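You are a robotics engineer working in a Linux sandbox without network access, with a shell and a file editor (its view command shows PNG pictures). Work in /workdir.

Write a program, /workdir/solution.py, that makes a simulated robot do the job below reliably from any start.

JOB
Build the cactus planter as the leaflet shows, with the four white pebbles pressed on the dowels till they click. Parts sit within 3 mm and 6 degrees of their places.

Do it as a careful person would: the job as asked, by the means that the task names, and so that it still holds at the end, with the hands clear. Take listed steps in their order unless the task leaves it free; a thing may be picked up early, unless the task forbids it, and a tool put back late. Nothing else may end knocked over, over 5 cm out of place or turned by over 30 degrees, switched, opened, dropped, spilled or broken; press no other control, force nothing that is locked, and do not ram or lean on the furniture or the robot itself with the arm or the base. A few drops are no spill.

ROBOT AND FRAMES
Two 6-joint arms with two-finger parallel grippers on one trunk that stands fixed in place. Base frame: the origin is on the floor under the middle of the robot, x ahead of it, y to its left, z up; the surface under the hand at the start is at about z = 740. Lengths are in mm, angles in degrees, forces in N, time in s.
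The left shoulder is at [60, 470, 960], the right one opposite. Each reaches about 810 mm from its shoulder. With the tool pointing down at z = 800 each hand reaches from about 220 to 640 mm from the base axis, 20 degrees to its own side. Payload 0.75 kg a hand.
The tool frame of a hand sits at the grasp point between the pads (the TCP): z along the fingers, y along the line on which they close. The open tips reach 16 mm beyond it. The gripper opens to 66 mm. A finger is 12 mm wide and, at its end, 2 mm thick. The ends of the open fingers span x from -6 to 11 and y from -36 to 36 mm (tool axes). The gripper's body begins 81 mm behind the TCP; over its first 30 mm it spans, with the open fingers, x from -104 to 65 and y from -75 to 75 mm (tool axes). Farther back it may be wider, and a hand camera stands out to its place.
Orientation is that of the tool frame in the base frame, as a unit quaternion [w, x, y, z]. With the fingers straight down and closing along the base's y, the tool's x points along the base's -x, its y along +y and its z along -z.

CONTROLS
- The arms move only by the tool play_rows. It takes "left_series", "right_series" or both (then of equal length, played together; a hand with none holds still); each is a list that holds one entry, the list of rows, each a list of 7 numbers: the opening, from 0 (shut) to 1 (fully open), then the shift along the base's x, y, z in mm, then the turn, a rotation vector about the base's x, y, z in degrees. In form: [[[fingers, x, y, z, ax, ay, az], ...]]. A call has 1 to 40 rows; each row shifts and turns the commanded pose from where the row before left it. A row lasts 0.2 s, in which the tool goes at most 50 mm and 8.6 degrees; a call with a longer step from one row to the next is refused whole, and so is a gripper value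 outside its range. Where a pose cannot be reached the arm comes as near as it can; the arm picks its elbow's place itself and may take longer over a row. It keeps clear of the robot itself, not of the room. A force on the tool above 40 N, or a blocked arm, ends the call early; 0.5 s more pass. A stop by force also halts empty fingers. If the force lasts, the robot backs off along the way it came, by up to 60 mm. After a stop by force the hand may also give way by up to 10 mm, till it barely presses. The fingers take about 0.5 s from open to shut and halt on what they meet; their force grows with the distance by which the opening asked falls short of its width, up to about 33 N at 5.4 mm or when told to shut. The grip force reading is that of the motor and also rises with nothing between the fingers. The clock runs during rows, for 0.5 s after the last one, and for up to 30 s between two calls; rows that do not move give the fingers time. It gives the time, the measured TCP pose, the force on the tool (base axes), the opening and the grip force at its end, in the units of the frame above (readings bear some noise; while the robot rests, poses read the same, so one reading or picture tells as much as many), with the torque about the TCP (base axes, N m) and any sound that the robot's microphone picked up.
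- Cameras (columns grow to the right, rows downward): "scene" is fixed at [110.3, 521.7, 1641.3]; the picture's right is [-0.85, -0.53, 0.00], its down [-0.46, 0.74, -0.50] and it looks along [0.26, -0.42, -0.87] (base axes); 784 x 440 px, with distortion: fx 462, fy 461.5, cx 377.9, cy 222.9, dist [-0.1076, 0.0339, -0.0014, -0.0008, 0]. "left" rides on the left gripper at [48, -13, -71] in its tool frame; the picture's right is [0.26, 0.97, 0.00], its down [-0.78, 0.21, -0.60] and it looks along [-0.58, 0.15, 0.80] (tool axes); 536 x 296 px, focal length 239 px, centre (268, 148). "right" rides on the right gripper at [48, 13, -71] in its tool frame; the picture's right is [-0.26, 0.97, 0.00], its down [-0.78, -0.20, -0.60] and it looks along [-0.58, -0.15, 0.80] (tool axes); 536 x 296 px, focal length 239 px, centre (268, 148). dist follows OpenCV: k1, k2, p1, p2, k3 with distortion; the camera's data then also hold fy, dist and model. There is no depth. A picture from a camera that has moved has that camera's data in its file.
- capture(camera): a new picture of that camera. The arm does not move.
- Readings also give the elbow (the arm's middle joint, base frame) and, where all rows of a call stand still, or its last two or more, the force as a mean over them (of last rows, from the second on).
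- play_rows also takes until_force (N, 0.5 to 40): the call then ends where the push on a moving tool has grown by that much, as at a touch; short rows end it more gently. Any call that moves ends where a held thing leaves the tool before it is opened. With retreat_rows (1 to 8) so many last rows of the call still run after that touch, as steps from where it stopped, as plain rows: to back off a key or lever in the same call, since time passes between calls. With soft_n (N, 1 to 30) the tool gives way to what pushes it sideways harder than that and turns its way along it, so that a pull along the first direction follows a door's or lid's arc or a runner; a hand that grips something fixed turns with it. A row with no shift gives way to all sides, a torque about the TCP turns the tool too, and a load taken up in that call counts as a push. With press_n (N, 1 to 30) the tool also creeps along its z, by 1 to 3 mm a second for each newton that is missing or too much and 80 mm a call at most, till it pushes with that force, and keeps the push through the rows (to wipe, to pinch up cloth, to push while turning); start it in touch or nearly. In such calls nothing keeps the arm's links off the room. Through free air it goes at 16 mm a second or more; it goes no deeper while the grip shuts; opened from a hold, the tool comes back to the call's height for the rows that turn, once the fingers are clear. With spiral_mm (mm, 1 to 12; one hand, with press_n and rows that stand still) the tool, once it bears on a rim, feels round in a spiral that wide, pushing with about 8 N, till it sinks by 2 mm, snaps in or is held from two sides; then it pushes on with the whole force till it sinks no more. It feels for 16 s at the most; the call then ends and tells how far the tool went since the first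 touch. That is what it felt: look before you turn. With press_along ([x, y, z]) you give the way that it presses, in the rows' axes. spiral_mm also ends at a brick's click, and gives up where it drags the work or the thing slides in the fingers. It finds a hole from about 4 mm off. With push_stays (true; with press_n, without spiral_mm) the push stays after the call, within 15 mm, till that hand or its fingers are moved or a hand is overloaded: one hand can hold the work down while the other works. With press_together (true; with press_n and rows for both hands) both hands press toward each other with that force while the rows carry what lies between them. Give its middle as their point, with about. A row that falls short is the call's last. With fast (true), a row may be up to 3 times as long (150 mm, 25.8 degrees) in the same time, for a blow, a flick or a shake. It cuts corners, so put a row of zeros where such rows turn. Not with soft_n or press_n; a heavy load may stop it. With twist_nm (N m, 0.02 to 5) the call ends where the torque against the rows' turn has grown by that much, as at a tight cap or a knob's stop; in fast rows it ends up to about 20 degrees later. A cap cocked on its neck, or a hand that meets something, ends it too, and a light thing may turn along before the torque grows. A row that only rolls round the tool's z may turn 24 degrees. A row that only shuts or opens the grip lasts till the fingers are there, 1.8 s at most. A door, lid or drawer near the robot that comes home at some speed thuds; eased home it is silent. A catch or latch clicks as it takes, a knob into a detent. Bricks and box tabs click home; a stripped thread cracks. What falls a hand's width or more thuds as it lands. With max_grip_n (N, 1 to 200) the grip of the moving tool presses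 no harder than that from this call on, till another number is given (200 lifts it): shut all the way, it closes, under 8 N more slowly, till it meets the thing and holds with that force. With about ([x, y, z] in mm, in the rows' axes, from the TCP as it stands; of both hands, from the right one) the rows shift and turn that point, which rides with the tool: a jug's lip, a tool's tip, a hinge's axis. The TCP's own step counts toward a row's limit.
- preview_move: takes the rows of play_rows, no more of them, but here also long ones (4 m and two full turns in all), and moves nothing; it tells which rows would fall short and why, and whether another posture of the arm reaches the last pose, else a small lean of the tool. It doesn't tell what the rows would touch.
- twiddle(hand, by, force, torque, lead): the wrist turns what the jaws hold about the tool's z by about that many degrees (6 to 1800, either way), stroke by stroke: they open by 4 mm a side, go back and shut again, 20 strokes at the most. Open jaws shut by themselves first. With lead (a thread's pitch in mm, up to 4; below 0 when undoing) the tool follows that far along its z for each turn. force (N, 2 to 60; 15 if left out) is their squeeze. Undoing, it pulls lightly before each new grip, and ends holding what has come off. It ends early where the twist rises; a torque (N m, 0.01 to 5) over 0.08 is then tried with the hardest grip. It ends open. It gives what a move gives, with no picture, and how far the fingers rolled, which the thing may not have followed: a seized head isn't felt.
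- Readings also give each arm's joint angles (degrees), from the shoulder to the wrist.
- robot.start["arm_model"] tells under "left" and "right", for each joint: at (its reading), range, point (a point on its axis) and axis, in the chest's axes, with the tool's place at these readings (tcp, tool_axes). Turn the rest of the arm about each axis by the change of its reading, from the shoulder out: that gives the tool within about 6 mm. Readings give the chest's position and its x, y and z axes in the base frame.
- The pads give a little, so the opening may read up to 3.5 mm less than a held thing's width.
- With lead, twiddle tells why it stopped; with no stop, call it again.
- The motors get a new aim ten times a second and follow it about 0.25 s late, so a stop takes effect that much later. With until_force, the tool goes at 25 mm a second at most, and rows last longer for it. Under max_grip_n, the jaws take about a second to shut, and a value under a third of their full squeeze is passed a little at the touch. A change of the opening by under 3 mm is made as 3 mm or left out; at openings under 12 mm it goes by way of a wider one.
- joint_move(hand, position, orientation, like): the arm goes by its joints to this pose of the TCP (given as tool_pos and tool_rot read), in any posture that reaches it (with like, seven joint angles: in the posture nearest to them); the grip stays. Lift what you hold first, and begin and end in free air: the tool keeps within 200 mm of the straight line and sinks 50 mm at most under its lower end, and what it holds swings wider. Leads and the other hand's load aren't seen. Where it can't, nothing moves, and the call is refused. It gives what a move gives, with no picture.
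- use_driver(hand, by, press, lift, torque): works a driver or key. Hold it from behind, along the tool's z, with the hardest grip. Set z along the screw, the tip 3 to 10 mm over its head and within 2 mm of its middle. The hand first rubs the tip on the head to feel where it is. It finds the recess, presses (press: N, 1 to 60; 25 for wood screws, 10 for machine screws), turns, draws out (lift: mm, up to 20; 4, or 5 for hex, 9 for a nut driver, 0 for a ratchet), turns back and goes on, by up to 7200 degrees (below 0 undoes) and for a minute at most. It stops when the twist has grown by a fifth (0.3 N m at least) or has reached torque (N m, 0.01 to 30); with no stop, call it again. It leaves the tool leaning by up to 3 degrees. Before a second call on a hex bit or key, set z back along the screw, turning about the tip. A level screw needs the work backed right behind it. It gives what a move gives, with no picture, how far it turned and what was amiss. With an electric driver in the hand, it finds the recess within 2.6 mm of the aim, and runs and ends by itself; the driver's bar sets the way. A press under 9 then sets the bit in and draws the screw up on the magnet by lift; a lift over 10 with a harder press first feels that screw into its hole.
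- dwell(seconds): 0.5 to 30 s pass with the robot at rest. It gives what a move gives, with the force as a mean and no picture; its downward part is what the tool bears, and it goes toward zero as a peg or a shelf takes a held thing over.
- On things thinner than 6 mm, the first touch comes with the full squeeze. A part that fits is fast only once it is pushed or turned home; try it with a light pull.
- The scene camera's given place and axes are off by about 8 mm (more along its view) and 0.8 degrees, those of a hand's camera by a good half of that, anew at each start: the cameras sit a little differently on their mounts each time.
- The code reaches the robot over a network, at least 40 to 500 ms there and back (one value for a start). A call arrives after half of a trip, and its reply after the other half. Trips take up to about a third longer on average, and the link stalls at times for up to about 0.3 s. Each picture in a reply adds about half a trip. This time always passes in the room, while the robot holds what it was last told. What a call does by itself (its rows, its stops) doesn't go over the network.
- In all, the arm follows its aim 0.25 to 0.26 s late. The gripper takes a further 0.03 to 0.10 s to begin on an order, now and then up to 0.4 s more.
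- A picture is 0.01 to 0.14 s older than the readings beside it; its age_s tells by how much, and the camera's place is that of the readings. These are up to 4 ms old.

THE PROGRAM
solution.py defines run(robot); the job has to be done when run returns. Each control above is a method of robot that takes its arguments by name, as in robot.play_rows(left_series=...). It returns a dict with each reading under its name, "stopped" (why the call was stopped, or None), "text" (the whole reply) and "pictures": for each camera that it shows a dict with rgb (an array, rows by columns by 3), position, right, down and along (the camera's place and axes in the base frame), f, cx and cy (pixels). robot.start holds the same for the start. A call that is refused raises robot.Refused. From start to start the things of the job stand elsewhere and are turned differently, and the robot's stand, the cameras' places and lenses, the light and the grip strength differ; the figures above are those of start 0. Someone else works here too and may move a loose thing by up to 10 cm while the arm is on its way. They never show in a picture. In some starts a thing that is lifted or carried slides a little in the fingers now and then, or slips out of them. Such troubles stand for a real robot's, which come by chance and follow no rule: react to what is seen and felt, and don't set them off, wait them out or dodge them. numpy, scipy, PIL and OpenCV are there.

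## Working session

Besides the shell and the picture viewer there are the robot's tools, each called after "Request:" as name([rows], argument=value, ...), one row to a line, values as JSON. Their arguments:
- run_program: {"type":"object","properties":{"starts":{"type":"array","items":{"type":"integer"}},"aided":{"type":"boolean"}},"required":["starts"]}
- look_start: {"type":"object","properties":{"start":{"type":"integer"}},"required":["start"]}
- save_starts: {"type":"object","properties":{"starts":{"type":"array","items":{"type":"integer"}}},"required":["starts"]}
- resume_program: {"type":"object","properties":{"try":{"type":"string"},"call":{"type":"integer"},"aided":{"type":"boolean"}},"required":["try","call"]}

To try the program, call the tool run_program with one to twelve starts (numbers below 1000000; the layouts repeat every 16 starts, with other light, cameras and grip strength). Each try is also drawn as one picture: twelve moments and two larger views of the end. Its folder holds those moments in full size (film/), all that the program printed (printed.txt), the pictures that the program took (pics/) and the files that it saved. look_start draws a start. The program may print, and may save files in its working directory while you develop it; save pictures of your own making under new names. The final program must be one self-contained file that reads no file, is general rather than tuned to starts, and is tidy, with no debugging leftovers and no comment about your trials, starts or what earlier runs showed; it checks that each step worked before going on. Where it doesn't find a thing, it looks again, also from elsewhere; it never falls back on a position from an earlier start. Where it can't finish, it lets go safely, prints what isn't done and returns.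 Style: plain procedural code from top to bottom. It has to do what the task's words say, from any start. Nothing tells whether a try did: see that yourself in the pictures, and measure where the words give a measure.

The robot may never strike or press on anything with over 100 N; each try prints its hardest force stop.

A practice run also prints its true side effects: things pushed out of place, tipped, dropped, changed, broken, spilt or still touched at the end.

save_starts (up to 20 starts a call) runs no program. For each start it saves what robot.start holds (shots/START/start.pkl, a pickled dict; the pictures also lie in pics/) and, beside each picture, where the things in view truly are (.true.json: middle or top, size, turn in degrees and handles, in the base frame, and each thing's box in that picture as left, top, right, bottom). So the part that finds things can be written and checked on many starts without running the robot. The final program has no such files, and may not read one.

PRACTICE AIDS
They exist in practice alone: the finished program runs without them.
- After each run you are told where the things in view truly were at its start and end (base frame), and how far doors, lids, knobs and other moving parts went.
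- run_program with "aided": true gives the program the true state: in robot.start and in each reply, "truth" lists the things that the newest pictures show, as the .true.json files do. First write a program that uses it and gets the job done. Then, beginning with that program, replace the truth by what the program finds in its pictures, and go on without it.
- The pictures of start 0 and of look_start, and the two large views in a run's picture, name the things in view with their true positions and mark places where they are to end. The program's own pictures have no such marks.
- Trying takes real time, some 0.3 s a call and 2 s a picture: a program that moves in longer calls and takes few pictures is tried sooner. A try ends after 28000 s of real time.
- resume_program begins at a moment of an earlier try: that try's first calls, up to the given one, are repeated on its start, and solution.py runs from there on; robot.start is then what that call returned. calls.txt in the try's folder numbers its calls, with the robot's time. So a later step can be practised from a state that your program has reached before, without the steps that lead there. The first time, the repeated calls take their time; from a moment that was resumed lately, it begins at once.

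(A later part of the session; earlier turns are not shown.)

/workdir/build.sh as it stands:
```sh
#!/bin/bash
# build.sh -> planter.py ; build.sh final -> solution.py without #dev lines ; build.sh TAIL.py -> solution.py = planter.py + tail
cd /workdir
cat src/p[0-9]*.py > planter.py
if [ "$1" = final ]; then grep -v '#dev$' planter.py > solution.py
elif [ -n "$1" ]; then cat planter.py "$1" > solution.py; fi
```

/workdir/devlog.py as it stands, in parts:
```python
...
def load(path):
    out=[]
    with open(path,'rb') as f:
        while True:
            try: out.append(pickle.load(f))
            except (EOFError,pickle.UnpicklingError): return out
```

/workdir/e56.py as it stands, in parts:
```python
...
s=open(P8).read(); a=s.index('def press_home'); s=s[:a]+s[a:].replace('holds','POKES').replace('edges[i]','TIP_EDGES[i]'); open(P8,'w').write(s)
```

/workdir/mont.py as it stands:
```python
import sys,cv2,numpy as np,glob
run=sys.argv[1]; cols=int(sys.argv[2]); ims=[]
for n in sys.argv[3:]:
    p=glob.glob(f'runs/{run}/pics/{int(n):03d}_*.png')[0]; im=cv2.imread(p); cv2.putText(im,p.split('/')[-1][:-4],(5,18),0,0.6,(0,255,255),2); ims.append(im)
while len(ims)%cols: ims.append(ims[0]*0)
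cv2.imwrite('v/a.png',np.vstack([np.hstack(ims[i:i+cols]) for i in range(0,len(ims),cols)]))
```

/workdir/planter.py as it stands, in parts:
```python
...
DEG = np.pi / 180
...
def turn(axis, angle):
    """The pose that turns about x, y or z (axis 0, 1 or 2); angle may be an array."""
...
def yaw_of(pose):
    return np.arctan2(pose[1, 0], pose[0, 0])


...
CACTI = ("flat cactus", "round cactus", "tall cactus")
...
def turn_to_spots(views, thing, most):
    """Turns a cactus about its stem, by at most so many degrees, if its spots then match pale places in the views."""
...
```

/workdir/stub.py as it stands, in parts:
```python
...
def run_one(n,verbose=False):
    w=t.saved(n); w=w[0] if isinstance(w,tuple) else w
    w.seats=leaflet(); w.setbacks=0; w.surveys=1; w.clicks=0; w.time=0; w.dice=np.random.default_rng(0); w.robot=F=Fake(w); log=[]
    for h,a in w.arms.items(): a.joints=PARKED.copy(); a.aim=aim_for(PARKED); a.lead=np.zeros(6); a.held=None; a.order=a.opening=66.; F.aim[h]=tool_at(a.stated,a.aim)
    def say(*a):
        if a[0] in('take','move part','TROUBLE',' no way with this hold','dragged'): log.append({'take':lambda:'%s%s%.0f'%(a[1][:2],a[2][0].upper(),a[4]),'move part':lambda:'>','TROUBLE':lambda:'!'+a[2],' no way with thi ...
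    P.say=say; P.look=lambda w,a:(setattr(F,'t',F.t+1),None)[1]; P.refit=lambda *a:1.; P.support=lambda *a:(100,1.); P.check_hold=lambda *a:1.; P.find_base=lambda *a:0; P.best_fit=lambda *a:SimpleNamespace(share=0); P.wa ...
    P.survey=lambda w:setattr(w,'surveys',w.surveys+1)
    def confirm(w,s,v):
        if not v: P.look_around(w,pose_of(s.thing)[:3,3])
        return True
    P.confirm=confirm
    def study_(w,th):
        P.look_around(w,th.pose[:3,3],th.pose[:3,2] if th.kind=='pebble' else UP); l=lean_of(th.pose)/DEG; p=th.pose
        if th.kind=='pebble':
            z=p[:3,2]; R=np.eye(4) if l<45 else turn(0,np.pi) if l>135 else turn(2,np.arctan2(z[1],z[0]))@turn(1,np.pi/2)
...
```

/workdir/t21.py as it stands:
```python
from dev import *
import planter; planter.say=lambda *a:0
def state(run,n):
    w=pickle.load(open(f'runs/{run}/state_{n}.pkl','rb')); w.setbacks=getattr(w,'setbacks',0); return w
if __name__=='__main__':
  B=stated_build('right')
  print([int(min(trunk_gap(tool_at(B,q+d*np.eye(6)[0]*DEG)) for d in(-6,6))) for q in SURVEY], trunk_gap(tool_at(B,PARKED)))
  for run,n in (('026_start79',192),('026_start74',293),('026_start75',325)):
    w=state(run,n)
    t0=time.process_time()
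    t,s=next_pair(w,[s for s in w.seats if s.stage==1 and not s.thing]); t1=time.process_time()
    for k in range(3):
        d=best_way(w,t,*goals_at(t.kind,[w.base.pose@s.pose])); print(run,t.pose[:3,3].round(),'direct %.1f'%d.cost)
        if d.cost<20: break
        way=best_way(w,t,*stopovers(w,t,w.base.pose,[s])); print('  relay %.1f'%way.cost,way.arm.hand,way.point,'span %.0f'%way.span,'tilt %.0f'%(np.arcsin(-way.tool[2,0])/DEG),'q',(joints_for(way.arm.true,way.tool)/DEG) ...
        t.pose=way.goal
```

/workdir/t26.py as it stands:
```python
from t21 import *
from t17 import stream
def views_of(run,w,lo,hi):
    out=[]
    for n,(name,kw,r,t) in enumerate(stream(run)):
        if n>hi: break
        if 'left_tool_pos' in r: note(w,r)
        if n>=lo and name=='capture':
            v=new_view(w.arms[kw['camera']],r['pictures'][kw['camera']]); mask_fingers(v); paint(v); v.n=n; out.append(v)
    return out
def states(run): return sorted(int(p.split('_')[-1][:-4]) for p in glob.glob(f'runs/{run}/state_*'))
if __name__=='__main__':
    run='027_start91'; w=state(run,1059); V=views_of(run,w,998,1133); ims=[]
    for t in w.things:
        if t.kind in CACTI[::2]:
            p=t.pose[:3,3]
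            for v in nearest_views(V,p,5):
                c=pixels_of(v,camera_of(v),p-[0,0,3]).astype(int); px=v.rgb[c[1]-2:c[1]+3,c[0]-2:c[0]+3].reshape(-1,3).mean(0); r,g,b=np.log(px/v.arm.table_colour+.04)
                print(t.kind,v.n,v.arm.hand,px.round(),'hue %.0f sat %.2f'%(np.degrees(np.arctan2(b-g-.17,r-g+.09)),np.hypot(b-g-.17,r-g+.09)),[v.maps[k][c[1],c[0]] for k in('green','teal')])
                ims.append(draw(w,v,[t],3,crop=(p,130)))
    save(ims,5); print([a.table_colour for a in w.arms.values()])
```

```bash
cd /workdir && sed -i 's/    P.survey=lambda w:setattr/    P.turn_to_spots=lambda *a:0\n    P.survey=lambda w:setattr/' stub.py && cat > t66.py <<'E'
from t26 import *
import planter as P
D=pickle.load(open('v/checks2.pkl','rb')); E={k:[] for k in CACTI}
for run,n,k,w,V,T,e,full in D:
    th=[s for s in w.seats if s.kind==k][0].thing; a=yaw_of(th.pose); th.pose=th.pose@turn(2,1.); turn_to_spots(V,th,180); E[k].append((full-(yaw_of(th.pose)-a)/DEG+180)%360-180)
for k in E: print(k,np.percentile(np.abs(E[k]),[50,90,100]))
E
python t66.py; (timeout 500 python stub.py 0 5 10 > v/o0.txt 2>&1 & timeout 500 python stub.py 11 13 15 > v/o1.txt 2>&1; wait); cat v/o0.txt v/o1.txt | cut -c1-200; ls runs/032_start161/pics | grep png | sort -n | sed 's/.png//; s/_left/L/; s/_right/R/' | awk '$1+0>330 && $1+0<440' | tr '\n' ' '
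```

```text
flat cactus [0.33 1.15 1.94]
round cactus [0.48 1.2  1.65]
tall cactus [0.59 1.66 2.9 ]
0 baL2  loL1 loL0 shR3 shL2 loL1 loL0 peR2 peL0 peR0 peR0 beR1 > taR2 taR1 flR1 roR2 taR0 beL1  | wrist 204 t 1454 cpu 39 ['The planter is built.']
5 > loL2 > shL4 > peR1 baL1  loL2 loL1 > shL1 shR0 shL1 loL2 loL1 peR1 peR1 peR1 peR0 beR1 > roR13 roL10 flR2 taR0 taL0 roL0 beL0  | wrist 209 t 1846 cpu 52 ['The planter is built.']
10 > shL1 > peR1 baL0  loL1 loL0 > shL31 shR0 shL0 loL1 loL1 > peR9 peR1 peR3 peR0 peR0 beR0 flR1 taR1 roR1 taL0 beL1  | wrist 224 t 1666 cpu 50 ['The planter is built.']
11 > shR1 > taR4 > peR1 baR3  loL2 loL2 > shL28 shL0 shR0 loL2 loL2 > peR8 > peR10 peR0 peR1 peR0 peR0 beR0 flR1 roR1 taR0 taR0 beR0  | wrist 218 t 1800 cpu 56 ['The planter is built.']
13 > peL0 baR0  loL2 loL1 shL1 shL1 loL3 loL1 peR5 peR3 peR0 peL0 beR0 flR2 roR1 taR1 taR0 beL0  | wrist 208 t 1491 cpu 40 ['The planter is built.']
15 > loR2 baR0  loR0 loL0 > shL26 shL1 shL0 loL2 loL0 peR2 peR1 peR0 peR0 beR0 roR2 flR1 taR0 taR0 beR1  | wrist 214 t 1529 cpu 41 ['The planter is built.']
335R 342R 346R 351L 353L 358L 360L 362L 364L 367L 376L 382L 386L 389L 393L 395L 408L 410L 412L 415L 417L 419L 421L 423L 425L 427L 429L 431L 433L 435L 439R 
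```

```bash
cd /workdir && python mont.py 032_start161 3 393 395 408 $(ls runs/032_start161/pics | grep 'left.png' | sort -n | sed 's/_.*//' | awk '$1+0>466' | head -3) && python -c "
import cv2; a=cv2.imread('v/a.png'); cv2.imwrite('v/a.png',cv2.resize(a,None,fx=.8,fy=.8))"
```

```text
(no output)
```

View /workdir/v/a.png

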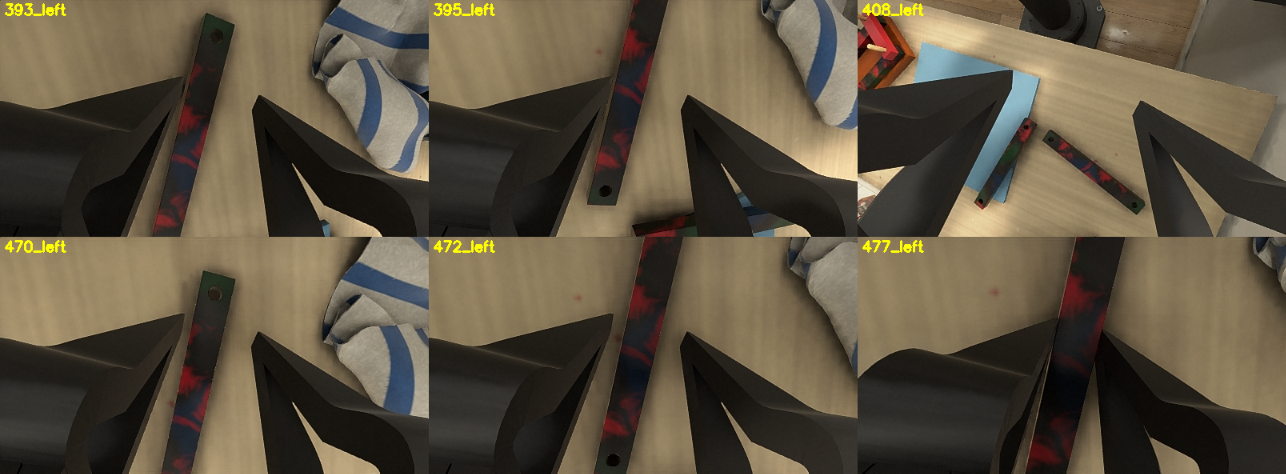

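```bash
cd /workdir && ./build.sh final && rm -rf src_034 && cp -r src src_034 && cp solution.py solution_034.py && grep -n "say(\|#dev\|robot.report\|robot.keep\|robot.n\b\|open(" solution.py; python -c "import solution; print('ok', solution.PATIENCE)"; awk 'length>135' solution.py | wc -l
```

```text
ok 6000.0
1
```

Request:
run_program(starts=[176,177,180,181,182,183,185,186,187,189,190,191], aided=false)

```text
start 176: the program ran to its end; ended at 1705 s after 941 calls; force stops 0; side effects: none; picture: runs/034_start176/film.png
truly, at the start (base frame, mm): planter base middle [510.0, 32.0, 774.0], turned 54.0 degrees; long slat middle [346.0, 194.0, 754.0], turned -1.0 degrees; long slat middle [393.0, 260.0, 754.0], turned 11.0 degrees; long slat middle [373.0, 362.0, 754.0], turned 11.0 degrees; long slat middle [364.0, 413.0, 754.0], turned 11.0 degrees; short slat middle [269.0, -35.0, 746.0], turned 116.0 degrees; short slat middle [529.0, 291.0, 751.0], turned 125.0 degrees; gravel bed middle [407.0, -225.0, 774.0], turned -90.0 degrees; round pebble cactus middle [481.0, -390.0, 765.0], turned -102.0 degrees; tall pebble cactus middle [304.0, -15.0, 752.0], turned 93.0 degrees; flat pebble cactus middle [255.0, -254.0, 771.0], turned -4.0 degrees; pebble finial middle [343.0, 95.0, 750.0], turned -80.0 degrees; pebble finial middle [541.0, -375.0, 750.0], turned -136.0 degrees; pebble finial middle [318.0, -321.0, 758.0], turned -172.0 degrees; pebble finial middle [466.0, -447.0, 750.0], turned 147.0 degrees; cactus board middle [410.0, -225.0, 753.0], turned -90.0 degrees
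truly, at the end (base frame, mm): planter base middle [461.0, 79.0, 774.0], turned 67.0 degrees; long slat middle [425.0, 94.0, 764.0], turned 67.0 degrees; long slat middle [425.0, 94.0, 790.0], turned -113.0 degrees; long slat middle [496.0, 64.0, 790.0], turned 67.0 degrees; long slat middle [496.0, 63.0, 764.0], turned 67.0 degrees; short slat middle [427.0, 2.0, 777.0], turned -24.0 degrees; short slat middle [494.0, 155.0, 777.0], turned -23.0 degrees; gravel bed middle [461.0, 78.0, 784.0], turned -114.0 degrees; round pebble cactus middle [480.0, 121.0, 819.0], turned -113.0 degrees; tall pebble cactus middle [461.0, 79.0, 829.0], turned 64.0 degrees; flat pebble cactus middle [442.0, 35.0, 825.0], turned -116.0 degrees; pebble finial middle [459.0, 170.0, 807.0], turned -145.0 degrees; pebble finial middle [393.0, 18.0, 807.0], turned -116.0 degrees; pebble finial middle [529.0, 140.0, 807.0], turned -137.0 degrees; cactus board middle [410.0, -225.0, 753.0], turned -90.0 degrees; slat board middle [383.0, 311.0, 744.0], turned -79.0 degrees
Looking again, since the base is not where it was.
The planter is built.

start 177: the program ran to its end; ended at 1964 s after 985 calls; force stops 0; side effects: none; picture: runs/034_start177/film.png
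truly, at the start (base frame, mm): planter base middle [514.0, -107.0, 774.0], turned -88.0 degrees; long slat middle [325.0, -147.0, 746.0], turned -82.0 degrees; long slat middle [460.0, 113.0, 754.0], turned 0.0 degrees; long slat middle [460.0, 217.0, 754.0], turned 0.0 degrees; long slat middle [505.0, 280.0, 754.0], turned -16.0 degrees; short slat middle [300.0, 169.0, 746.0], turned 101.0 degrees; short slat middle [524.0, 165.0, 754.0], turned 0.0 degrees; gravel bed middle [462.0, -431.0, 774.0], turned -97.0 degrees; round pebble cactus middle [604.0, -334.0, 765.0], turned -105.0 degrees; tall pebble cactus middle [420.0, -73.0, 775.0], turned 154.0 degrees; flat pebble cactus middle [632.0, -191.0, 771.0], turned 122.0 degrees; pebble finial middle [384.0, -390.0, 758.0], turned 157.0 degrees; pebble finial middle [307.0, -376.0, 750.0], turned -158.0 degrees; pebble finial middle [391.0, -445.0, 758.0], turned -99.0 degrees; pebble finial middle [617.0, -275.0, 750.0], turned 20.0 degrees; slat board middle [460.0, 165.0, 744.0], turned -90.0 degrees
truly, at the end (base frame, mm): planter base middle [425.0, -77.0, 774.0], turned -36.0 degrees; long slat middle [403.0, -108.0, 790.0], turned -36.0 degrees; long slat middle [404.0, -109.0, 764.0], turned 145.0 degrees; long slat middle [448.0, -46.0, 790.0], turned 144.0 degrees; short slat middle [494.0, -125.0, 777.0], turned 54.0 degrees; short slat middle [358.0, -30.0, 777.0], turned -125.0 degrees; gravel bed middle [424.0, -77.0, 784.0], turned -35.0 degrees; round pebble cactus middle [387.0, -51.0, 819.0], turned 143.0 degrees; tall pebble cactus middle [424.0, -77.0, 829.0], turned -32.0 degrees; flat pebble cactus middle [460.0, -103.0, 825.0], turned 143.0 degrees; pebble finial middle [515.0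, -94.0, 807.0], turned -44.0 degrees; pebble finial middle [471.0, -157.0, 807.0], turned 59.0 degrees; pebble finial middle [380.0, 2.0, 807.0], turned -156.0 degrees; pebble finial middle [336.0, -60.0, 807.0], turned 88.0 degrees; slat board middle [460.0, 165.0, 744.0], turned -90.0 degrees; cactus board middle [460.0, -375.0, 753.0], turned -90.0 degrees
Looking again, since the long slat is not where it was.
The planter is built.

start 180: the program ran to its end; ended at 1831 s after 1009 calls; force stops 0; side effects: none; picture: runs/034_start180/film.png
truly, at the start (base frame, mm): planter base middle [545.0, 134.0, 774.0], turned -168.0 degrees; long slat middle [460.0, 261.0, 754.0], turned 0.0 degrees; long slat middle [460.0, 313.0, 754.0], turned 0.0 degrees; long slat middle [460.0, 417.0, 754.0], turned 0.0 degrees; long slat middle [469.0, 479.0, 754.0], turned -9.0 degrees; short slat middle [298.0, 310.0, 746.0], turned 72.0 degrees; short slat middle [625.0, 294.0, 746.0], turned -81.0 degrees; gravel bed middle [457.0, -175.0, 774.0], turned -90.0 degrees; round pebble cactus middle [328.0, -245.0, 765.0], turned -47.0 degrees; tall pebble cactus middle [578.0, -67.0, 775.0], turned 162.0 degrees; flat pebble cactus middle [586.0, -258.0, 771.0], turned -47.0 degrees; pebble finial middle [373.0, 172.0, 750.0], turned -10.0 degrees; pebble finial middle [339.0, -333.0, 750.0], turned 130.0 degrees; pebble finial middle [530.0, 8.0, 750.0], turned -27.0 degrees; pebble finial middle [669.0, -263.0, 750.0], turned -91.0 degrees; cactus board middle [460.0, -175.0, 753.0], turned -90.0 degrees
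truly, at the end (base frame, mm): planter base middle [413.0, 58.0, 774.0], turned -130.0 degrees; long slat middle [443.0, 33.0, 764.0], turned 50.0 degrees; long slat middle [384.0, 82.0, 764.0], turned -130.0 degrees; long slat middle [384.0, 83.0, 790.0], turned 50.0 degrees; long slat middle [442.0, 34.0, 790.0], turned 50.0 degrees; short slat middle [467.0, 122.0, 777.0], turned -40.0 degrees; short slat middle [360.0, -6.0, 777.0], turned -40.0 degrees; gravel bed middle [414.0, 58.0, 784.0], turned -130.0 degrees; round pebble cactus middle [445.0, 94.0, 819.0], turned -130.0 degrees; tall pebble cactus middle [413.0, 57.0, 829.0], turned -130.0 degrees; flat pebble cactus middle [386.0, 24.0, 825.0], turned 50.0 degrees; pebble finial middle [438.0, 146.0, 807.0], turned -118.0 degrees; pebble finial middle [496.0, 96.0, 807.0], turned 36.0 degrees; pebble finial middle [330.0, 19.0, 807.0], turned -45.0 degrees; pebble finial middle [388.0, -31.0, 807.0], turned -6.0 degrees; cactus board middle [460.0, -175.0, 753.0], turned -90.0 degrees
Looking again, since the left arm stopped: the held thing left the tool.
Looking again, since the right arm stopped: the held thing left the tool.
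The planter is built.

start 181: the program ran to its end; ended at 2763 s after 1299 calls; force stops 0; side effects: none; picture: runs/034_start181/film.png
truly, at the start (base frame, mm): planter base middle [577.0, -27.0, 774.0], turned -94.0 degrees; long slat middle [406.0, 79.0, 752.0], turned 124.0 degrees; long slat middle [463.0, 212.0, 754.0], turned 4.0 degrees; long slat middle [455.0, 316.0, 754.0], turned 4.0 degrees; long slat middle [451.0, 368.0, 754.0], turned 4.0 degrees; short slat middle [468.0, 471.0, 746.0], turned 135.0 degrees; short slat middle [548.0, 129.0, 753.0], turned -143.0 degrees; gravel bed middle [457.0, -275.0, 774.0], turned -90.0 degrees; round pebble cactus middle [384.0, -193.0, 766.0], turned 27.0 degrees; tall pebble cactus middle [352.0, -71.0, 775.0], turned -173.0 degrees; flat pebble cactus middle [586.0, -357.0, 771.0], turned 163.0 degrees; pebble finial middle [363.0, -482.0, 750.0], turned 179.0 degrees; pebble finial middle [623.0, -430.0, 750.0], turned 19.0 degrees; pebble finial middle [438.0, -460.0, 750.0], turned 111.0 degrees; pebble finial middle [430.0, -48.0, 750.0], turned 117.0 degrees; slat board middle [459.0, 264.0, 744.0], turned -86.0 degrees
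truly, at the end (base frame, mm): planter base middle [424.0, 0.0, 774.0], turned -45.0 degrees; long slat middle [451.0, 27.0, 764.0], turned 135.0 degrees; long slat middle [397.0, -27.0, 764.0], turned -45.0 degrees; long slat middle [397.0, -27.0, 790.0], turned -45.0 degrees; long slat middle [451.0, 28.0, 790.0], turned -45.0 degrees; short slat middle [365.0, 60.0, 777.0], turned -135.0 degrees; short slat middle [482.0, -60.0, 777.0], turned -135.0 degrees; gravel bed middle [425.0, -1.0, 784.0], turned 134.0 degrees; round pebble cactus middle [393.0, 31.0, 819.0], turned 135.0 degrees; tall pebble cactus middle [426.0, -1.0, 829.0], turned -46.0 degrees; flat pebble cactus middle [458.0, -34.0, 825.0], turned -45.0 degrees; pebble finial middle [393.0, 85.0, 807.0], turned 101.0 degrees; pebble finial middle [455.0, -86.0, 807.0], turned 161.0 degrees; pebble finial middle [338.0, 33.0, 807.0], turned -44.0 degrees; pebble finial middle [509.0, -33.0, 807.0], turned 121.0 degrees; cactus board middle [460.0, -275.0, 753.0], turned -90.0 degrees
Looking again, since the round cactus is not where it was.
The planter is built.

start 182: the program ran to its end; ended at 1683 s after 990 calls; force stops 0; side effects: none; picture: runs/034_start182/film.png
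truly, at the start (base frame, mm): planter base middle [572.0, 7.0, 774.0], turned 30.0 degrees; long slat middle [379.0, 67.0, 751.0], turned -58.0 degrees; long slat middle [448.0, 210.0, 754.0], turned 1.0 degrees; long slat middle [446.0, 314.0, 754.0], turned 1.0 degrees; long slat middle [446.0, 366.0, 754.0], turned 1.0 degrees; short slat middle [319.0, 306.0, 753.0], turned 75.0 degrees; short slat middle [667.0, 195.0, 746.0], turned -52.0 degrees; gravel bed middle [457.0, -275.0, 774.0], turned -90.0 degrees; round pebble cactus middle [591.0, -204.0, 765.0], turned -164.0 degrees; tall pebble cactus middle [293.0, -242.0, 775.0], turned -49.0 degrees; flat pebble cactus middle [574.0, -118.0, 771.0], turned -156.0 degrees; pebble finial middle [344.0, -232.0, 751.0], turned 129.0 degrees; pebble finial middle [426.0, -64.0, 750.0], turned -166.0 degrees; pebble finial middle [320.0, -160.0, 750.0], turned 18.0 degrees; pebble finial middle [308.0, -84.0, 750.0], turned -102.0 degrees; slat board middle [447.0, 262.0, 744.0], turned -89.0 degrees
truly, at the end (base frame, mm): planter base middle [420.0, 29.0, 774.0], turned 12.0 degrees; long slat middle [412.0, 67.0, 764.0], turned -168.0 degrees; long slat middle [412.0, 66.0, 790.0], turned -168.0 degrees; long slat middle [428.0, -8.0, 790.0], turned -168.0 degrees; long slat middle [428.0, -9.0, 764.0], turned -168.0 degrees; short slat middle [339.0, 11.0, 777.0], turned -78.0 degrees; gravel bed middle [421.0, 29.0, 784.0], turned -168.0 degrees; round pebble cactus middle [466.0, 38.0, 819.0], turned -168.0 degrees; tall pebble cactus middle [422.0, 30.0, 829.0], turned 12.0 degrees; flat pebble cactus middle [375.0, 20.0, 825.0], turned -171.0 degrees; pebble finial middle [509.0, 9.0, 807.0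], turned -172.0 degrees; pebble finial middle [331.0, 48.0, 807.0], turned 72.0 degrees; pebble finial middle [347.0, -26.0, 807.0], turned 113.0 degrees; pebble finial middle [493.0, 84.0, 807.0], turned -111.0 degrees; cactus board middle [460.0, -275.0, 753.0], turned -90.0 degrees; slat board middle [447.0, 262.0, 744.0], turned -89.0 degrees
Looking again, since the left arm stopped: the held thing left the tool.
The planter is built.

start 183: the program ran to its end; ended at 2085 s after 1131 calls; force stops 1, the hardest at 42 N; side effects: none; picture: runs/034_start183/film.png
truly, at the start (base frame, mm): planter base middle [515.0, -5.0, 774.0], turned -7.0 degrees; long slat middle [600.0, 106.0, 751.0], turned 1.0 degrees; long slat middle [489.0, 205.0, 754.0], turned -8.0 degrees; long slat middle [503.0, 309.0, 754.0], turned -8.0 degrees; long slat middle [510.0, 360.0, 754.0], turned -8.0 degrees; short slat middle [356.0, 116.0, 746.0], turned 143.0 degrees; short slat middle [560.0, 248.0, 754.0], turned -8.0 degrees; gravel bed middle [457.0, -275.0, 774.0], turned -90.0 degrees; round pebble cactus middle [525.0, -150.0, 765.0], turned -142.0 degrees; tall pebble cactus middle [617.0, -164.0, 775.0], turned -180.0 degrees; flat pebble cactus middle [349.0, -29.0, 771.0], turned 104.0 degrees; pebble finial middle [581.0, -251.0, 750.0], turned 34.0 degrees; pebble finial middle [324.0, 27.0, 750.0], turned 29.0 degrees; pebble finial middle [312.0, -268.0, 750.0], turned -171.0 degrees; pebble finial middle [390.0, -436.0, 750.0], turned -165.0 degrees; slat board middle [496.0, 257.0, 744.0], turned -98.0 degrees
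truly, at the end (base frame, mm): planter base middle [410.0, 1.0, 774.0], turned 8.0 degrees; long slat middle [415.0, -36.0, 790.0], turned 8.0 degrees; long slat middle [405.0, 39.0, 790.0], turned 8.0 degrees; long slat middle [415.0, -37.0, 764.0], turned -173.0 degrees; short slat middle [327.0, -10.0, 777.0], turned 98.0 degrees; short slat middle [492.0, 12.0, 777.0], turned -82.0 degrees; gravel bed middle [408.0, 2.0, 784.0], turned -172.0 degrees; round pebble cactus middle [455.0, 9.0, 819.0], turned -172.0 degrees; tall pebble cactus middle [408.0, 3.0, 829.0], turned -172.0 degrees; flat pebble cactus middle [362.0, -4.0, 825.0], turned -171.0 degrees; pebble finial middle [497.0, -26.0, 807.0], turned 174.0 degrees; pebble finial middle [486.0, 50.0, 807.0], turned -58.0 degrees; pebble finial middle [332.0, -48.0, 807.0], turned 29.0 degrees; cactus board middle [460.0, -275.0, 753.0], turned -90.0 degrees; slat board middle [496.0, 257.0, 744.0], turned -98.0 degrees; leaflet middle [829.0, 42.0, 873.0], turned -96.0 degrees
Looking again, since the right arm stopped: stopped in row 5 (right hand): the force on the tool passed its limit at 42 N (the readings are from after the stop); the commanded pose is now the measured one.
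The planter is built.

start 185: the program ran to its end; ended at 1702 s after 855 calls; force stops 0; side effects: none; picture: runs/034_start185/film.png
truly, at the start (base frame, mm): planter base middle [464.0, -14.0, 774.0], turned 70.0 degrees; long slat middle [459.0, 167.0, 754.0], turned -2.0 degrees; long slat middle [460.0, 219.0, 754.0], turned -2.0 degrees; long slat middle [463.0, 323.0, 754.0], turned -2.0 degrees; long slat middle [498.0, 382.0, 754.0], turned 4.0 degrees; short slat middle [337.0, -11.0, 746.0], turned -103.0 degrees; short slat middle [390.0, 278.0, 754.0], turned 3.0 degrees; gravel bed middle [456.0, -275.0, 774.0], turned -90.0 degrees; round pebble cactus middle [304.0, -416.0, 765.0], turned 84.0 degrees; tall pebble cactus middle [609.0, -73.0, 775.0], turned -45.0 degrees; flat pebble cactus middle [396.0, -206.0, 779.0], turned 9.0 degrees; pebble finial middle [678.0, -350.0, 750.0], turned -54.0 degrees; pebble finial middle [311.0, -217.0, 750.0], turned -39.0 degrees; pebble finial middle [308.0, -346.0, 750.0], turned -157.0 degrees; pebble finial middle [353.0, -437.0, 750.0], turned 20.0 degrees; slat board middle [462.0, 271.0, 744.0], turned -92.0 degrees
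truly, at the end (base frame, mm): planter base middle [388.0, -36.0, 774.0], turned 105.0 degrees; long slat middle [351.0, -46.0, 790.0], turned -75.0 degrees; long slat middle [352.0, -46.0, 764.0], turned -75.0 degrees; long slat middle [425.0, -26.0, 764.0], turned 105.0 degrees; long slat middle [425.0, -26.0, 790.0], turned 106.0 degrees; short slat middle [410.0, -115.0, 777.0], turned -165.0 degrees; short slat middle [365.0, 44.0, 777.0], turned -164.0 degrees; gravel bed middle [388.0, -34.0, 784.0], turned 106.0 degrees; round pebble cactus middle [375.0, 10.0, 819.0], turned -75.0 degrees; tall pebble cactus middle [389.0, -35.0, 829.0], turned -74.0 degrees; flat pebble cactus middle [399.0, -77.0, 825.0], turned 106.0 degrees; pebble finial middle [402.0, 54.0, 807.0], turned 0.0 degrees; pebble finial middle [446.0, -105.0, 807.0], turned -59.0 degrees; pebble finial middle [373.0, -125.0, 807.0], turned -138.0 degrees; pebble finial middle [329.0, 34.0, 807.0], turned -34.0 degrees; cactus board middle [459.0, -275.0, 753.0], turned -90.0 degrees
The planter is built.

start 186: the program ran to its end; ended at 2282 s after 1066 calls; force stops 0; side effects: none; picture: runs/034_start186/film.png
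truly, at the start (base frame, mm): planter base middle [522.0, -24.0, 774.0], turned -91.0 degrees; long slat middle [469.0, 135.0, 754.0], turned 0.0 degrees; long slat middle [463.0, 223.0, 754.0], turned 173.0 degrees; long slat middle [471.0, 291.0, 754.0], turned 0.0 degrees; long slat middle [439.0, 357.0, 754.0], turned -167.0 degrees; short slat middle [394.0, 67.0, 746.0], turned 167.0 degrees; short slat middle [638.0, 109.0, 746.0], turned 83.0 degrees; gravel bed middle [483.0, -282.0, 774.0], turned -95.0 degrees; round pebble cactus middle [566.0, -435.0, 765.0], turned 179.0 degrees; tall pebble cactus middle [330.0, -342.0, 775.0], turned 16.0 degrees; flat pebble cactus middle [300.0, -258.0, 771.0], turned 36.0 degrees; pebble finial middle [628.0, -70.0, 750.0], turned 140.0 degrees; pebble finial middle [342.0, -72.0, 750.0], turned -11.0 degrees; pebble finial middle [534.0, -147.0, 751.0], turned 9.0 degrees; pebble finial middle [435.0, -11.0, 750.0], turned 178.0 degrees; slat board middle [470.0, 239.0, 744.0], turned -90.0 degrees
truly, at the end (base frame, mm): planter base middle [416.0, -20.0, 774.0], turned -49.0 degrees; long slat middle [387.0, -45.0, 764.0], turned 131.0 degrees; long slat middle [387.0, -45.0, 790.0], turned -49.0 degrees; long slat middle [445.0, 6.0, 790.0], turned 131.0 degrees; short slat middle [361.0, 44.0, 777.0], turned -139.0 degrees; short slat middle [471.0, -82.0, 777.0], turned 40.0 degrees; gravel bed middle [416.0, -18.0, 784.0], turned 131.0 degrees; round pebble cactus middle [386.0, 16.0, 819.0], turned 132.0 degrees; tall pebble cactus middle [417.0, -19.0, 829.0], turned -48.0 degrees; flat pebble cactus middle [447.0, -53.0, 825.0], turned -50.0 degrees; pebble finial middle [390.0, 68.0, 807.0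], turned 13.0 degrees; pebble finial middle [442.0, -107.0, 807.0], turned -105.0 degrees; pebble finial middle [499.0, -58.0, 807.0], turned 145.0 degrees; cactus board middle [486.0, -282.0, 753.0], turned -95.0 degrees; slat board middle [470.0, 239.0, 744.0], turned -90.0 degrees; leaflet middle [830.0, -15.0, 873.0], turned -95.0 degrees
Looking again, since the pebble cannot be brought to where it was to be put down.
The planter is built.

start 187: the program ran to its end; ended at 1984 s after 1196 calls; force stops 0; side effects: none; picture: runs/034_start187/film.png
truly, at the start (base frame, mm): planter base middle [562.0, -104.0, 774.0], turned 0.0 degrees; long slat middle [447.0, 68.0, 754.0], turned -2.0 degrees; long slat middle [448.0, 120.0, 754.0], turned -2.0 degrees; long slat middle [452.0, 224.0, 754.0], turned -2.0 degrees; long slat middle [454.0, 276.0, 754.0], turned -2.0 degrees; short slat middle [654.0, 82.0, 746.0], turned 114.0 degrees; short slat middle [425.0, -163.0, 746.0], turned -98.0 degrees; gravel bed middle [462.0, -316.0, 774.0], turned -94.0 degrees; round pebble cactus middle [383.0, -538.0, 765.0], turned 4.0 degrees; tall pebble cactus middle [418.0, -12.0, 775.0], turned 97.0 degrees; flat pebble cactus middle [292.0, -346.0, 771.0], turned 175.0 degrees; pebble finial middle [606.0, -295.0, 750.0], turned 60.0 degrees; pebble finial middle [351.0, -30.0, 750.0], turned -143.0 degrees; pebble finial middle [296.0, -402.0, 750.0], turned -176.0 degrees; pebble finial middle [626.0, -518.0, 750.0], turned -69.0 degrees; slat board middle [450.0, 172.0, 744.0], turned -92.0 degrees
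truly, at the end (base frame, mm): planter base middle [419.0, -75.0, 774.0], turned -48.0 degrees; long slat middle [391.0, -101.0, 764.0], turned -48.0 degrees; long slat middle [448.0, -50.0, 764.0], turned -48.0 degrees; long slat middle [448.0, -49.0, 790.0], turned 132.0 degrees; long slat middle [390.0, -100.0, 790.0], turned 132.0 degrees; short slat middle [363.0, -13.0, 777.0], turned 42.0 degrees; short slat middle [474.0, -136.0, 777.0], turned 42.0 degrees; gravel bed middle [419.0, -74.0, 784.0], turned 132.0 degrees; round pebble cactus middle [388.0, -40.0, 819.0], turned 132.0 degrees; tall pebble cactus middle [419.0, -74.0, 829.0], turned -53.0 degrees; flat pebble cactus middle [449.0, -108.0, 825.0], turned 133.0 degrees; pebble finial middle [335.0, -38.0, 807.0], turned -120.0 degrees; pebble finial middle [503.0, -111.0, 807.0], turned -109.0 degrees; pebble finial middle [446.0, -163.0, 807.0], turned 132.0 degrees; pebble finial middle [391.0, 12.0, 807.0], turned -16.0 degrees; slat board middle [450.0, 172.0, 744.0], turned -92.0 degrees
Looking again, since the base is not where it was.
The planter is built.

start 189: the program ran to its end; ended at 1567 s after 910 calls; force stops 0; side effects: none; picture: runs/034_start189/film.png
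truly, at the start (base frame, mm): planter base middle [501.0, 12.0, 774.0], turned 96.0 degrees; long slat middle [364.0, 226.0, 754.0], turned 180.0 degrees; long slat middle [412.0, 268.0, 754.0], turned 2.0 degrees; long slat middle [408.0, 372.0, 754.0], turned 2.0 degrees; long slat middle [357.0, 457.0, 753.0], turned -13.0 degrees; short slat middle [312.0, 141.0, 746.0], turned 2.0 degrees; short slat middle [579.0, 239.0, 746.0], turned -109.0 degrees; gravel bed middle [405.0, -270.0, 774.0], turned 81.0 degrees; round pebble cactus middle [571.0, -140.0, 765.0], turned 129.0 degrees; tall pebble cactus middle [347.0, -387.0, 775.0], turned 51.0 degrees; flat pebble cactus middle [279.0, -314.0, 771.0], turned -136.0 degrees; pebble finial middle [364.0, 80.0, 750.0], turned -23.0 degrees; pebble finial middle [268.0, -436.0, 750.0], turned -75.0 degrees; pebble finial middle [264.0, -211.0, 750.0], turned -94.0 degrees; pebble finial middle [608.0, -74.0, 750.0], turned 5.0 degrees; cactus board middle [410.0, -225.0, 753.0], turned -90.0 degrees
truly, at the end (base frame, mm): planter base middle [412.0, 26.0, 774.0], turned 72.0 degrees; long slat middle [448.0, 14.0, 790.0], turned -108.0 degrees; long slat middle [375.0, 37.0, 790.0], turned -107.0 degrees; long slat middle [376.0, 36.0, 764.0], turned 72.0 degrees; long slat middle [448.0, 13.0, 764.0], turned 72.0 degrees; short slat middle [437.0, 105.0, 777.0], turned -18.0 degrees; short slat middle [387.0, -54.0, 777.0], turned 163.0 degrees; gravel bed middle [412.0, 25.0, 784.0], turned -108.0 degrees; round pebble cactus middle [427.0, 69.0, 819.0], turned -109.0 degrees; flat pebble cactus middle [397.0, -19.0, 825.0], turned -109.0 degrees; pebble finial middle [473.0, 93.0, 807.0], turned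 58.0 degrees; pebble finial middle [401.0, 117.0, 807.0], turned -122.0 degrees; pebble finial middle [422.0, -65.0, 807.0], turned -3.0 degrees; pebble finial middle [350.0, -42.0, 807.0], turned 55.0 degrees; cactus board middle [410.0, -225.0, 753.0], turned -90.0 degrees; slat board middle [410.0, 320.0, 744.0], turned -88.0 degrees
The planter is built.

start 190: the program ran to its end; ended at 2238 s after 1271 calls; force stops 0; side effects: none; picture: runs/034_start190/film.png
truly, at the start (base frame, mm): planter base middle [415.0, -73.0, 774.0], turned 171.0 degrees; long slat middle [410.0, 111.0, 754.0], turned 0.0 degrees; long slat middle [410.0, 163.0, 754.0], turned 0.0 degrees; long slat middle [410.0, 267.0, 754.0], turned 0.0 degrees; long slat middle [359.0, 317.0, 754.0], turned 179.0 degrees; short slat middle [343.0, 29.0, 746.0], turned -175.0 degrees; short slat middle [371.0, 397.0, 746.0], turned 177.0 degrees; gravel bed middle [410.0, -329.0, 774.0], turned -95.0 degrees; round pebble cactus middle [335.0, -198.0, 765.0], turned 142.0 degrees; tall pebble cactus middle [566.0, -46.0, 775.0], turned 132.0 degrees; flat pebble cactus middle [521.0, -457.0, 771.0], turned -180.0 degrees; pebble finial middle [423.0, -522.0, 750.0], turned 93.0 degrees; pebble finial middle [326.0, -387.0, 758.0], turned 84.0 degrees; pebble finial middle [270.0, -142.0, 750.0], turned -15.0 degrees; pebble finial middle [332.0, -253.0, 758.0], turned -21.0 degrees; slat board middle [410.0, 215.0, 744.0], turned -90.0 degrees
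truly, at the end (base frame, mm): planter base middle [412.0, -36.0, 774.0], turned 143.0 degrees; long slat middle [389.0, -67.0, 764.0], turned 144.0 degrees; long slat middle [435.0, -5.0, 790.0], turned -36.0 degrees; long slat middle [390.0, -67.0, 790.0], turned -37.0 degrees; short slat middle [478.0, -85.0, 777.0], turned -127.0 degrees; short slat middle [345.0, 13.0, 777.0], turned -126.0 degrees; gravel bed middle [410.0, -38.0, 784.0], turned -36.0 degrees; round pebble cactus middle [374.0, -11.0, 819.0], turned 144.0 degrees; tall pebble cactus middle [410.0, -37.0, 829.0], turned 145.0 degrees; flat pebble cactus middle [446.0, -64.0, 825.0], turned 144.0 degrees; pebble finial middle [368.0, 44.0, 807.0], turned -124.0 degrees; pebble finial middle [456.0, -116.0, 807.0], turned -139.0 degrees; pebble finial middle [501.0, -55.0, 807.0], turned -56.0 degrees; pebble finial middle [322.0, -17.0, 807.0], turned -56.0 degrees; slat board middle [410.0, 215.0, 744.0], turned -90.0 degrees; leaflet middle [752.0, -19.0, 873.0], turned -79.0 degrees
Looking again, since the left arm stopped: the held thing left the tool.
The planter is built.

start 191: the program ran to its end; ended at 1895 s after 1151 calls; force stops 0; side effects: none; picture: runs/034_start191/film.png
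truly, at the start (base frame, mm): planter base middle [521.0, 12.0, 774.0], turned 12.0 degrees; long slat middle [323.0, -28.0, 746.0], turned -79.0 degrees; long slat middle [465.0, 210.0, 754.0], turned -6.0 degrees; long slat middle [476.0, 313.0, 754.0], turned -6.0 degrees; long slat middle [444.0, 410.0, 752.0], turned -173.0 degrees; short slat middle [369.0, 157.0, 754.0], turned 28.0 degrees; short slat middle [601.0, 245.0, 751.0], turned 86.0 degrees; gravel bed middle [457.0, -275.0, 774.0], turned -90.0 degrees; round pebble cactus middle [330.0, -377.0, 765.0], turned 138.0 degrees; tall pebble cactus middle [622.0, -115.0, 775.0], turned 26.0 degrees; flat pebble cactus middle [402.0, -437.0, 771.0], turned -177.0 degrees; pebble finial middle [315.0, -292.0, 750.0], turned 20.0 degrees; pebble finial middle [527.0, -462.0, 750.0], turned 154.0 degrees; pebble finial middle [558.0, -142.0, 750.0], turned -11.0 degrees; pebble finial middle [385.0, -93.0, 750.0], turned 67.0 degrees; slat board middle [471.0, 261.0, 744.0], turned -96.0 degrees
truly, at the end (base frame, mm): planter base middle [414.0, -8.0, 774.0], turned 1.0 degrees; long slat middle [415.0, -46.0, 764.0], turned -179.0 degrees; long slat middle [413.0, 30.0, 790.0], turned 1.0 degrees; long slat middle [414.0, -46.0, 790.0], turned -179.0 degrees; long slat middle [412.0, 30.0, 764.0], turned -179.0 degrees; short slat middle [330.0, -10.0, 777.0], turned -88.0 degrees; short slat middle [497.0, -6.0, 777.0], turned 91.0 degrees; gravel bed middle [415.0, -7.0, 784.0], turned -179.0 degrees; round pebble cactus middle [461.0, -6.0, 819.0], turned 1.0 degrees; tall pebble cactus middle [416.0, -7.0, 829.0], turned 0.0 degrees; flat pebble cactus middle [369.0, -7.0, 825.0], turned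 178.0 degrees; pebble finial middle [496.0, 31.0, 807.0], turned 122.0 degrees; pebble finial middle [331.0, -47.0, 807.0], turned -15.0 degrees; pebble finial middle [497.0, -45.0, 807.0], turned 60.0 degrees; pebble finial middle [330.0, 28.0, 807.0], turned 31.0 degrees; cactus board middle [460.0, -275.0, 753.0], turned -90.0 degrees
Looking again, since the base is not where it was.
Looking again, since the left arm stopped: the held thing left the tool.
The planter is built.
```

```bash
cd /workdir && cmp solution.py runs/034_start176/solution.py && echo same && cat > m34.py <<'E'
import numpy as np
# base; long slats; short slats; bed; round; tall; flat; pebbles  (x, y, turn) from the reply
R={176:((461,79,67),[(425,94,67),(425,94,-113),(496,64,67),(496,63,67)],[(427,2,-24),(494,155,-23)],(461,78,-114),(480,121,-113),(461,79,64),(442,35,-116),[(459,170),(393,18),(529,140)]),
177:((425,-77,-36),[(403,-108,-36),(404,-109,145),(448,-46,144)],[(494,-125,54),(358,-30,-125)],(424,-77,-35),(387,-51,143),(424,-77,-32),(460,-103,143),[(515,-94),(471,-157),(380,2),(336,-60)]),
180:((413,58,-130),[(443,33,50),(384,82,-130),(384,83,50),(442,34,50)],[(467,122,-40),(360,-6,-40)],(414,58,-130),(445,94,-130),(413,57,-130),(386,24,50),[(438,146),(496,96),(330,19),(388,-31)]),
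181:((424,0,-45),[(451,27,135),(397,-27,-45),(397,-27,-45),(451,28,-45)],[(365,60,-135),(482,-60,-135)],(425,-1,134),(393,31,135),(426,-1,-46),(458,-34,-45),[(393,85),(455,-86),(338,33),(509,-33)]),
182:((420,29,12),[(412,67,-168),(412,66,-168),(428,-8,-168),(428,-9,-168)],[(339,11,-78)],(421,29,-168),(466,38,-168),(422,30,12),(375,20,-171),[(509,9),(331,48),(347,-26),(493,84)]),
183:((410,1,8),[(415,-36,8),(405,39,8),(415,-37,-173)],[(327,-10,98),(492,12,-82)],(408,2,-172),(455,9,-172),(408,3,-172),(362,-4,-171),[(497,-26),(486,50),(332,-48)]),
185:((388,-36,105),[(351,-46,-75),(352,-46,-75),(425,-26,105),(425,-26,106)],[(410,-115,-165),(365,44,-164)],(388,-34,106),(375,10,-75),(389,-35,-74),(399,-77,106),[(402,54),(446,-105),(373,-125),(329,34)]),
186:((416,-20,-49),[(387,-45,131),(387,-45,-49),(445,6,131)],[(361,44,-139),(471,-82,40)],(416,-18,131),(386,16,132),(417,-19,-48),(447,-53,-50),[(390,68),(442,-107),(499,-58)]),
187:((419,-75,-48),[(391,-101,-48),(448,-50,-48),(448,-49,132),(390,-100,132)],[(363,-13,42),(474,-136,42)],(419,-74,132),(388,-40,132),(419,-74,-53),(449,-108,133),[(335,-38),(503,-111),(446,-163),(391,12)]),
189:((412,26,72),[(448,14,-108),(375,37,-107),(376,36,72),(448,13,72)],[(437,105,-18),(387,-54,163)],(412,25,-108),(427,69,-109),None,(397,-19,-109),[(473,93),(401,117),(422,-65),(350,-42)]),
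190:((412,-36,143),[(389,-67,144),(435,-5,-36),(390,-67,-37)],[(478,-85,-127),(345,13,-126)],(410,-38,-36),(374,-11,144),(410,-37,145),(446,-64,144),[(368,44),(456,-116),(501,-55),(322,-17)]),
191:((414,-8,1),[(415,-46,-179),(413,30,1),(414,-46,-179),(412,30,-179)],[(330,-10,-88),(497,-6,91)],(415,-7,-179),(461,-6,1),(416,-7,0),(369,-7,178),[(496,31),(331,-47),(497,-45),(330,28)])}
for n,(b,L,S,bed,ro,ta,fl,P) in R.items():
    a=np.radians(b[2]); M=np.array([[np.cos(a),np.sin(a)],[-np.sin(a),np.cos(a)]])
    def off(p,t,yaw=0): return np.hypot(*(abs(M@(np.array(p[:2])-b[:2]))-t)), abs((p[2]-b[2]-yaw+90)%180-90) if len(p)>2 else 0
    f=lambda o:'%.1f/%d'%tuple(np.max(o,0))
    print(n,'slats',f([off(p,(0,38)) for p in L]+[off(p,(83,0),90) for p in S]),'pebbles',f([off(p,(83,38)) for p in P]),'bed',f([off(bed,(0,0))]),'round',f([off(ro,(46,0))]),'tall',f([off(ta,(0,0))]) if ta else '-','flat',f([off(fl,(46,0))]),'round left',ro[1]>fl[1])
E
python m34.py; python - <<'E'
import cv2,numpy as np,glob
ims=[]
for n in (176,177,180,181,182,183,185,186,187,189,190,191):
    p=sorted(glob.glob(f'/workdir/runs/034_start{n}/film/*.png'))[-1]; a=cv2.imread(p); f=cv2.imread(f'/workdir/runs/034_start{n}/film.png')
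    im=cv2.resize(f[620:980,640:],(520,292)); cv2.putText(im,str(n),(5,25),0,.9,(0,255,0),2); ims.append(im)
cv2.imwrite('/workdir/v/a.png',np.vstack([np.hstack(ims[i:i+3]) for i in range(0,12,3)]))
E
```

```text
same
176 slats 1.7/1 pebbles 0.8/0 bed 1.0/1 round 1.1/0 tall 0.0/3 flat 1.9/3 round left True
177 slats 2.0/1 pebbles 1.3/0 bed 1.0/1 round 1.3/1 tall 1.0/4 flat 2.4/1 round left True
180 slats 1.1/0 pebbles 1.3/0 bed 1.0/0 round 2.5/0 tall 1.0/0 flat 2.9/0 round left True
181 slats 1.5/0 pebbles 1.3/0 bed 1.4/1 round 2.2/0 tall 2.2/1 flat 2.1/0 round left True
182 slats 0.8/0 pebbles 0.9/0 bed 1.0/0 round 1.2/0 tall 2.2/0 flat 0.6/3 round left True
183 slats 1.0/1 pebbles 1.1/0 bed 2.2/0 round 1.7/0 tall 2.8/0 flat 2.8/1 round left True
185 slats 1.5/1 pebbles 1.3/0 bed 2.0/1 round 1.9/0 tall 1.4/1 flat 3.6/1 round left True
186 slats 1.5/1 pebbles 0.6/0 bed 2.0/0 round 1.3/1 tall 1.4/1 flat 1.9/1 round left True
187 slats 1.0/0 pebbles 0.9/0 bed 1.0/0 round 0.8/0 tall 1.0/5 flat 1.4/1 round left True
189 slats 1.7/1 pebbles 0.8/0 bed 1.0/0 round 1.1/1 tall - flat 1.5/1 round left True
190 slats 1.2/1 pebbles 1.0/0 bed 2.8/1 round 3.0/1 tall 2.2/2 flat 2.8/1 round left True
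191 slats 1.3/1 pebbles 0.8/0 bed 1.4/0 round 1.6/0 tall 2.2/1 flat 2.1/3 round left True
```

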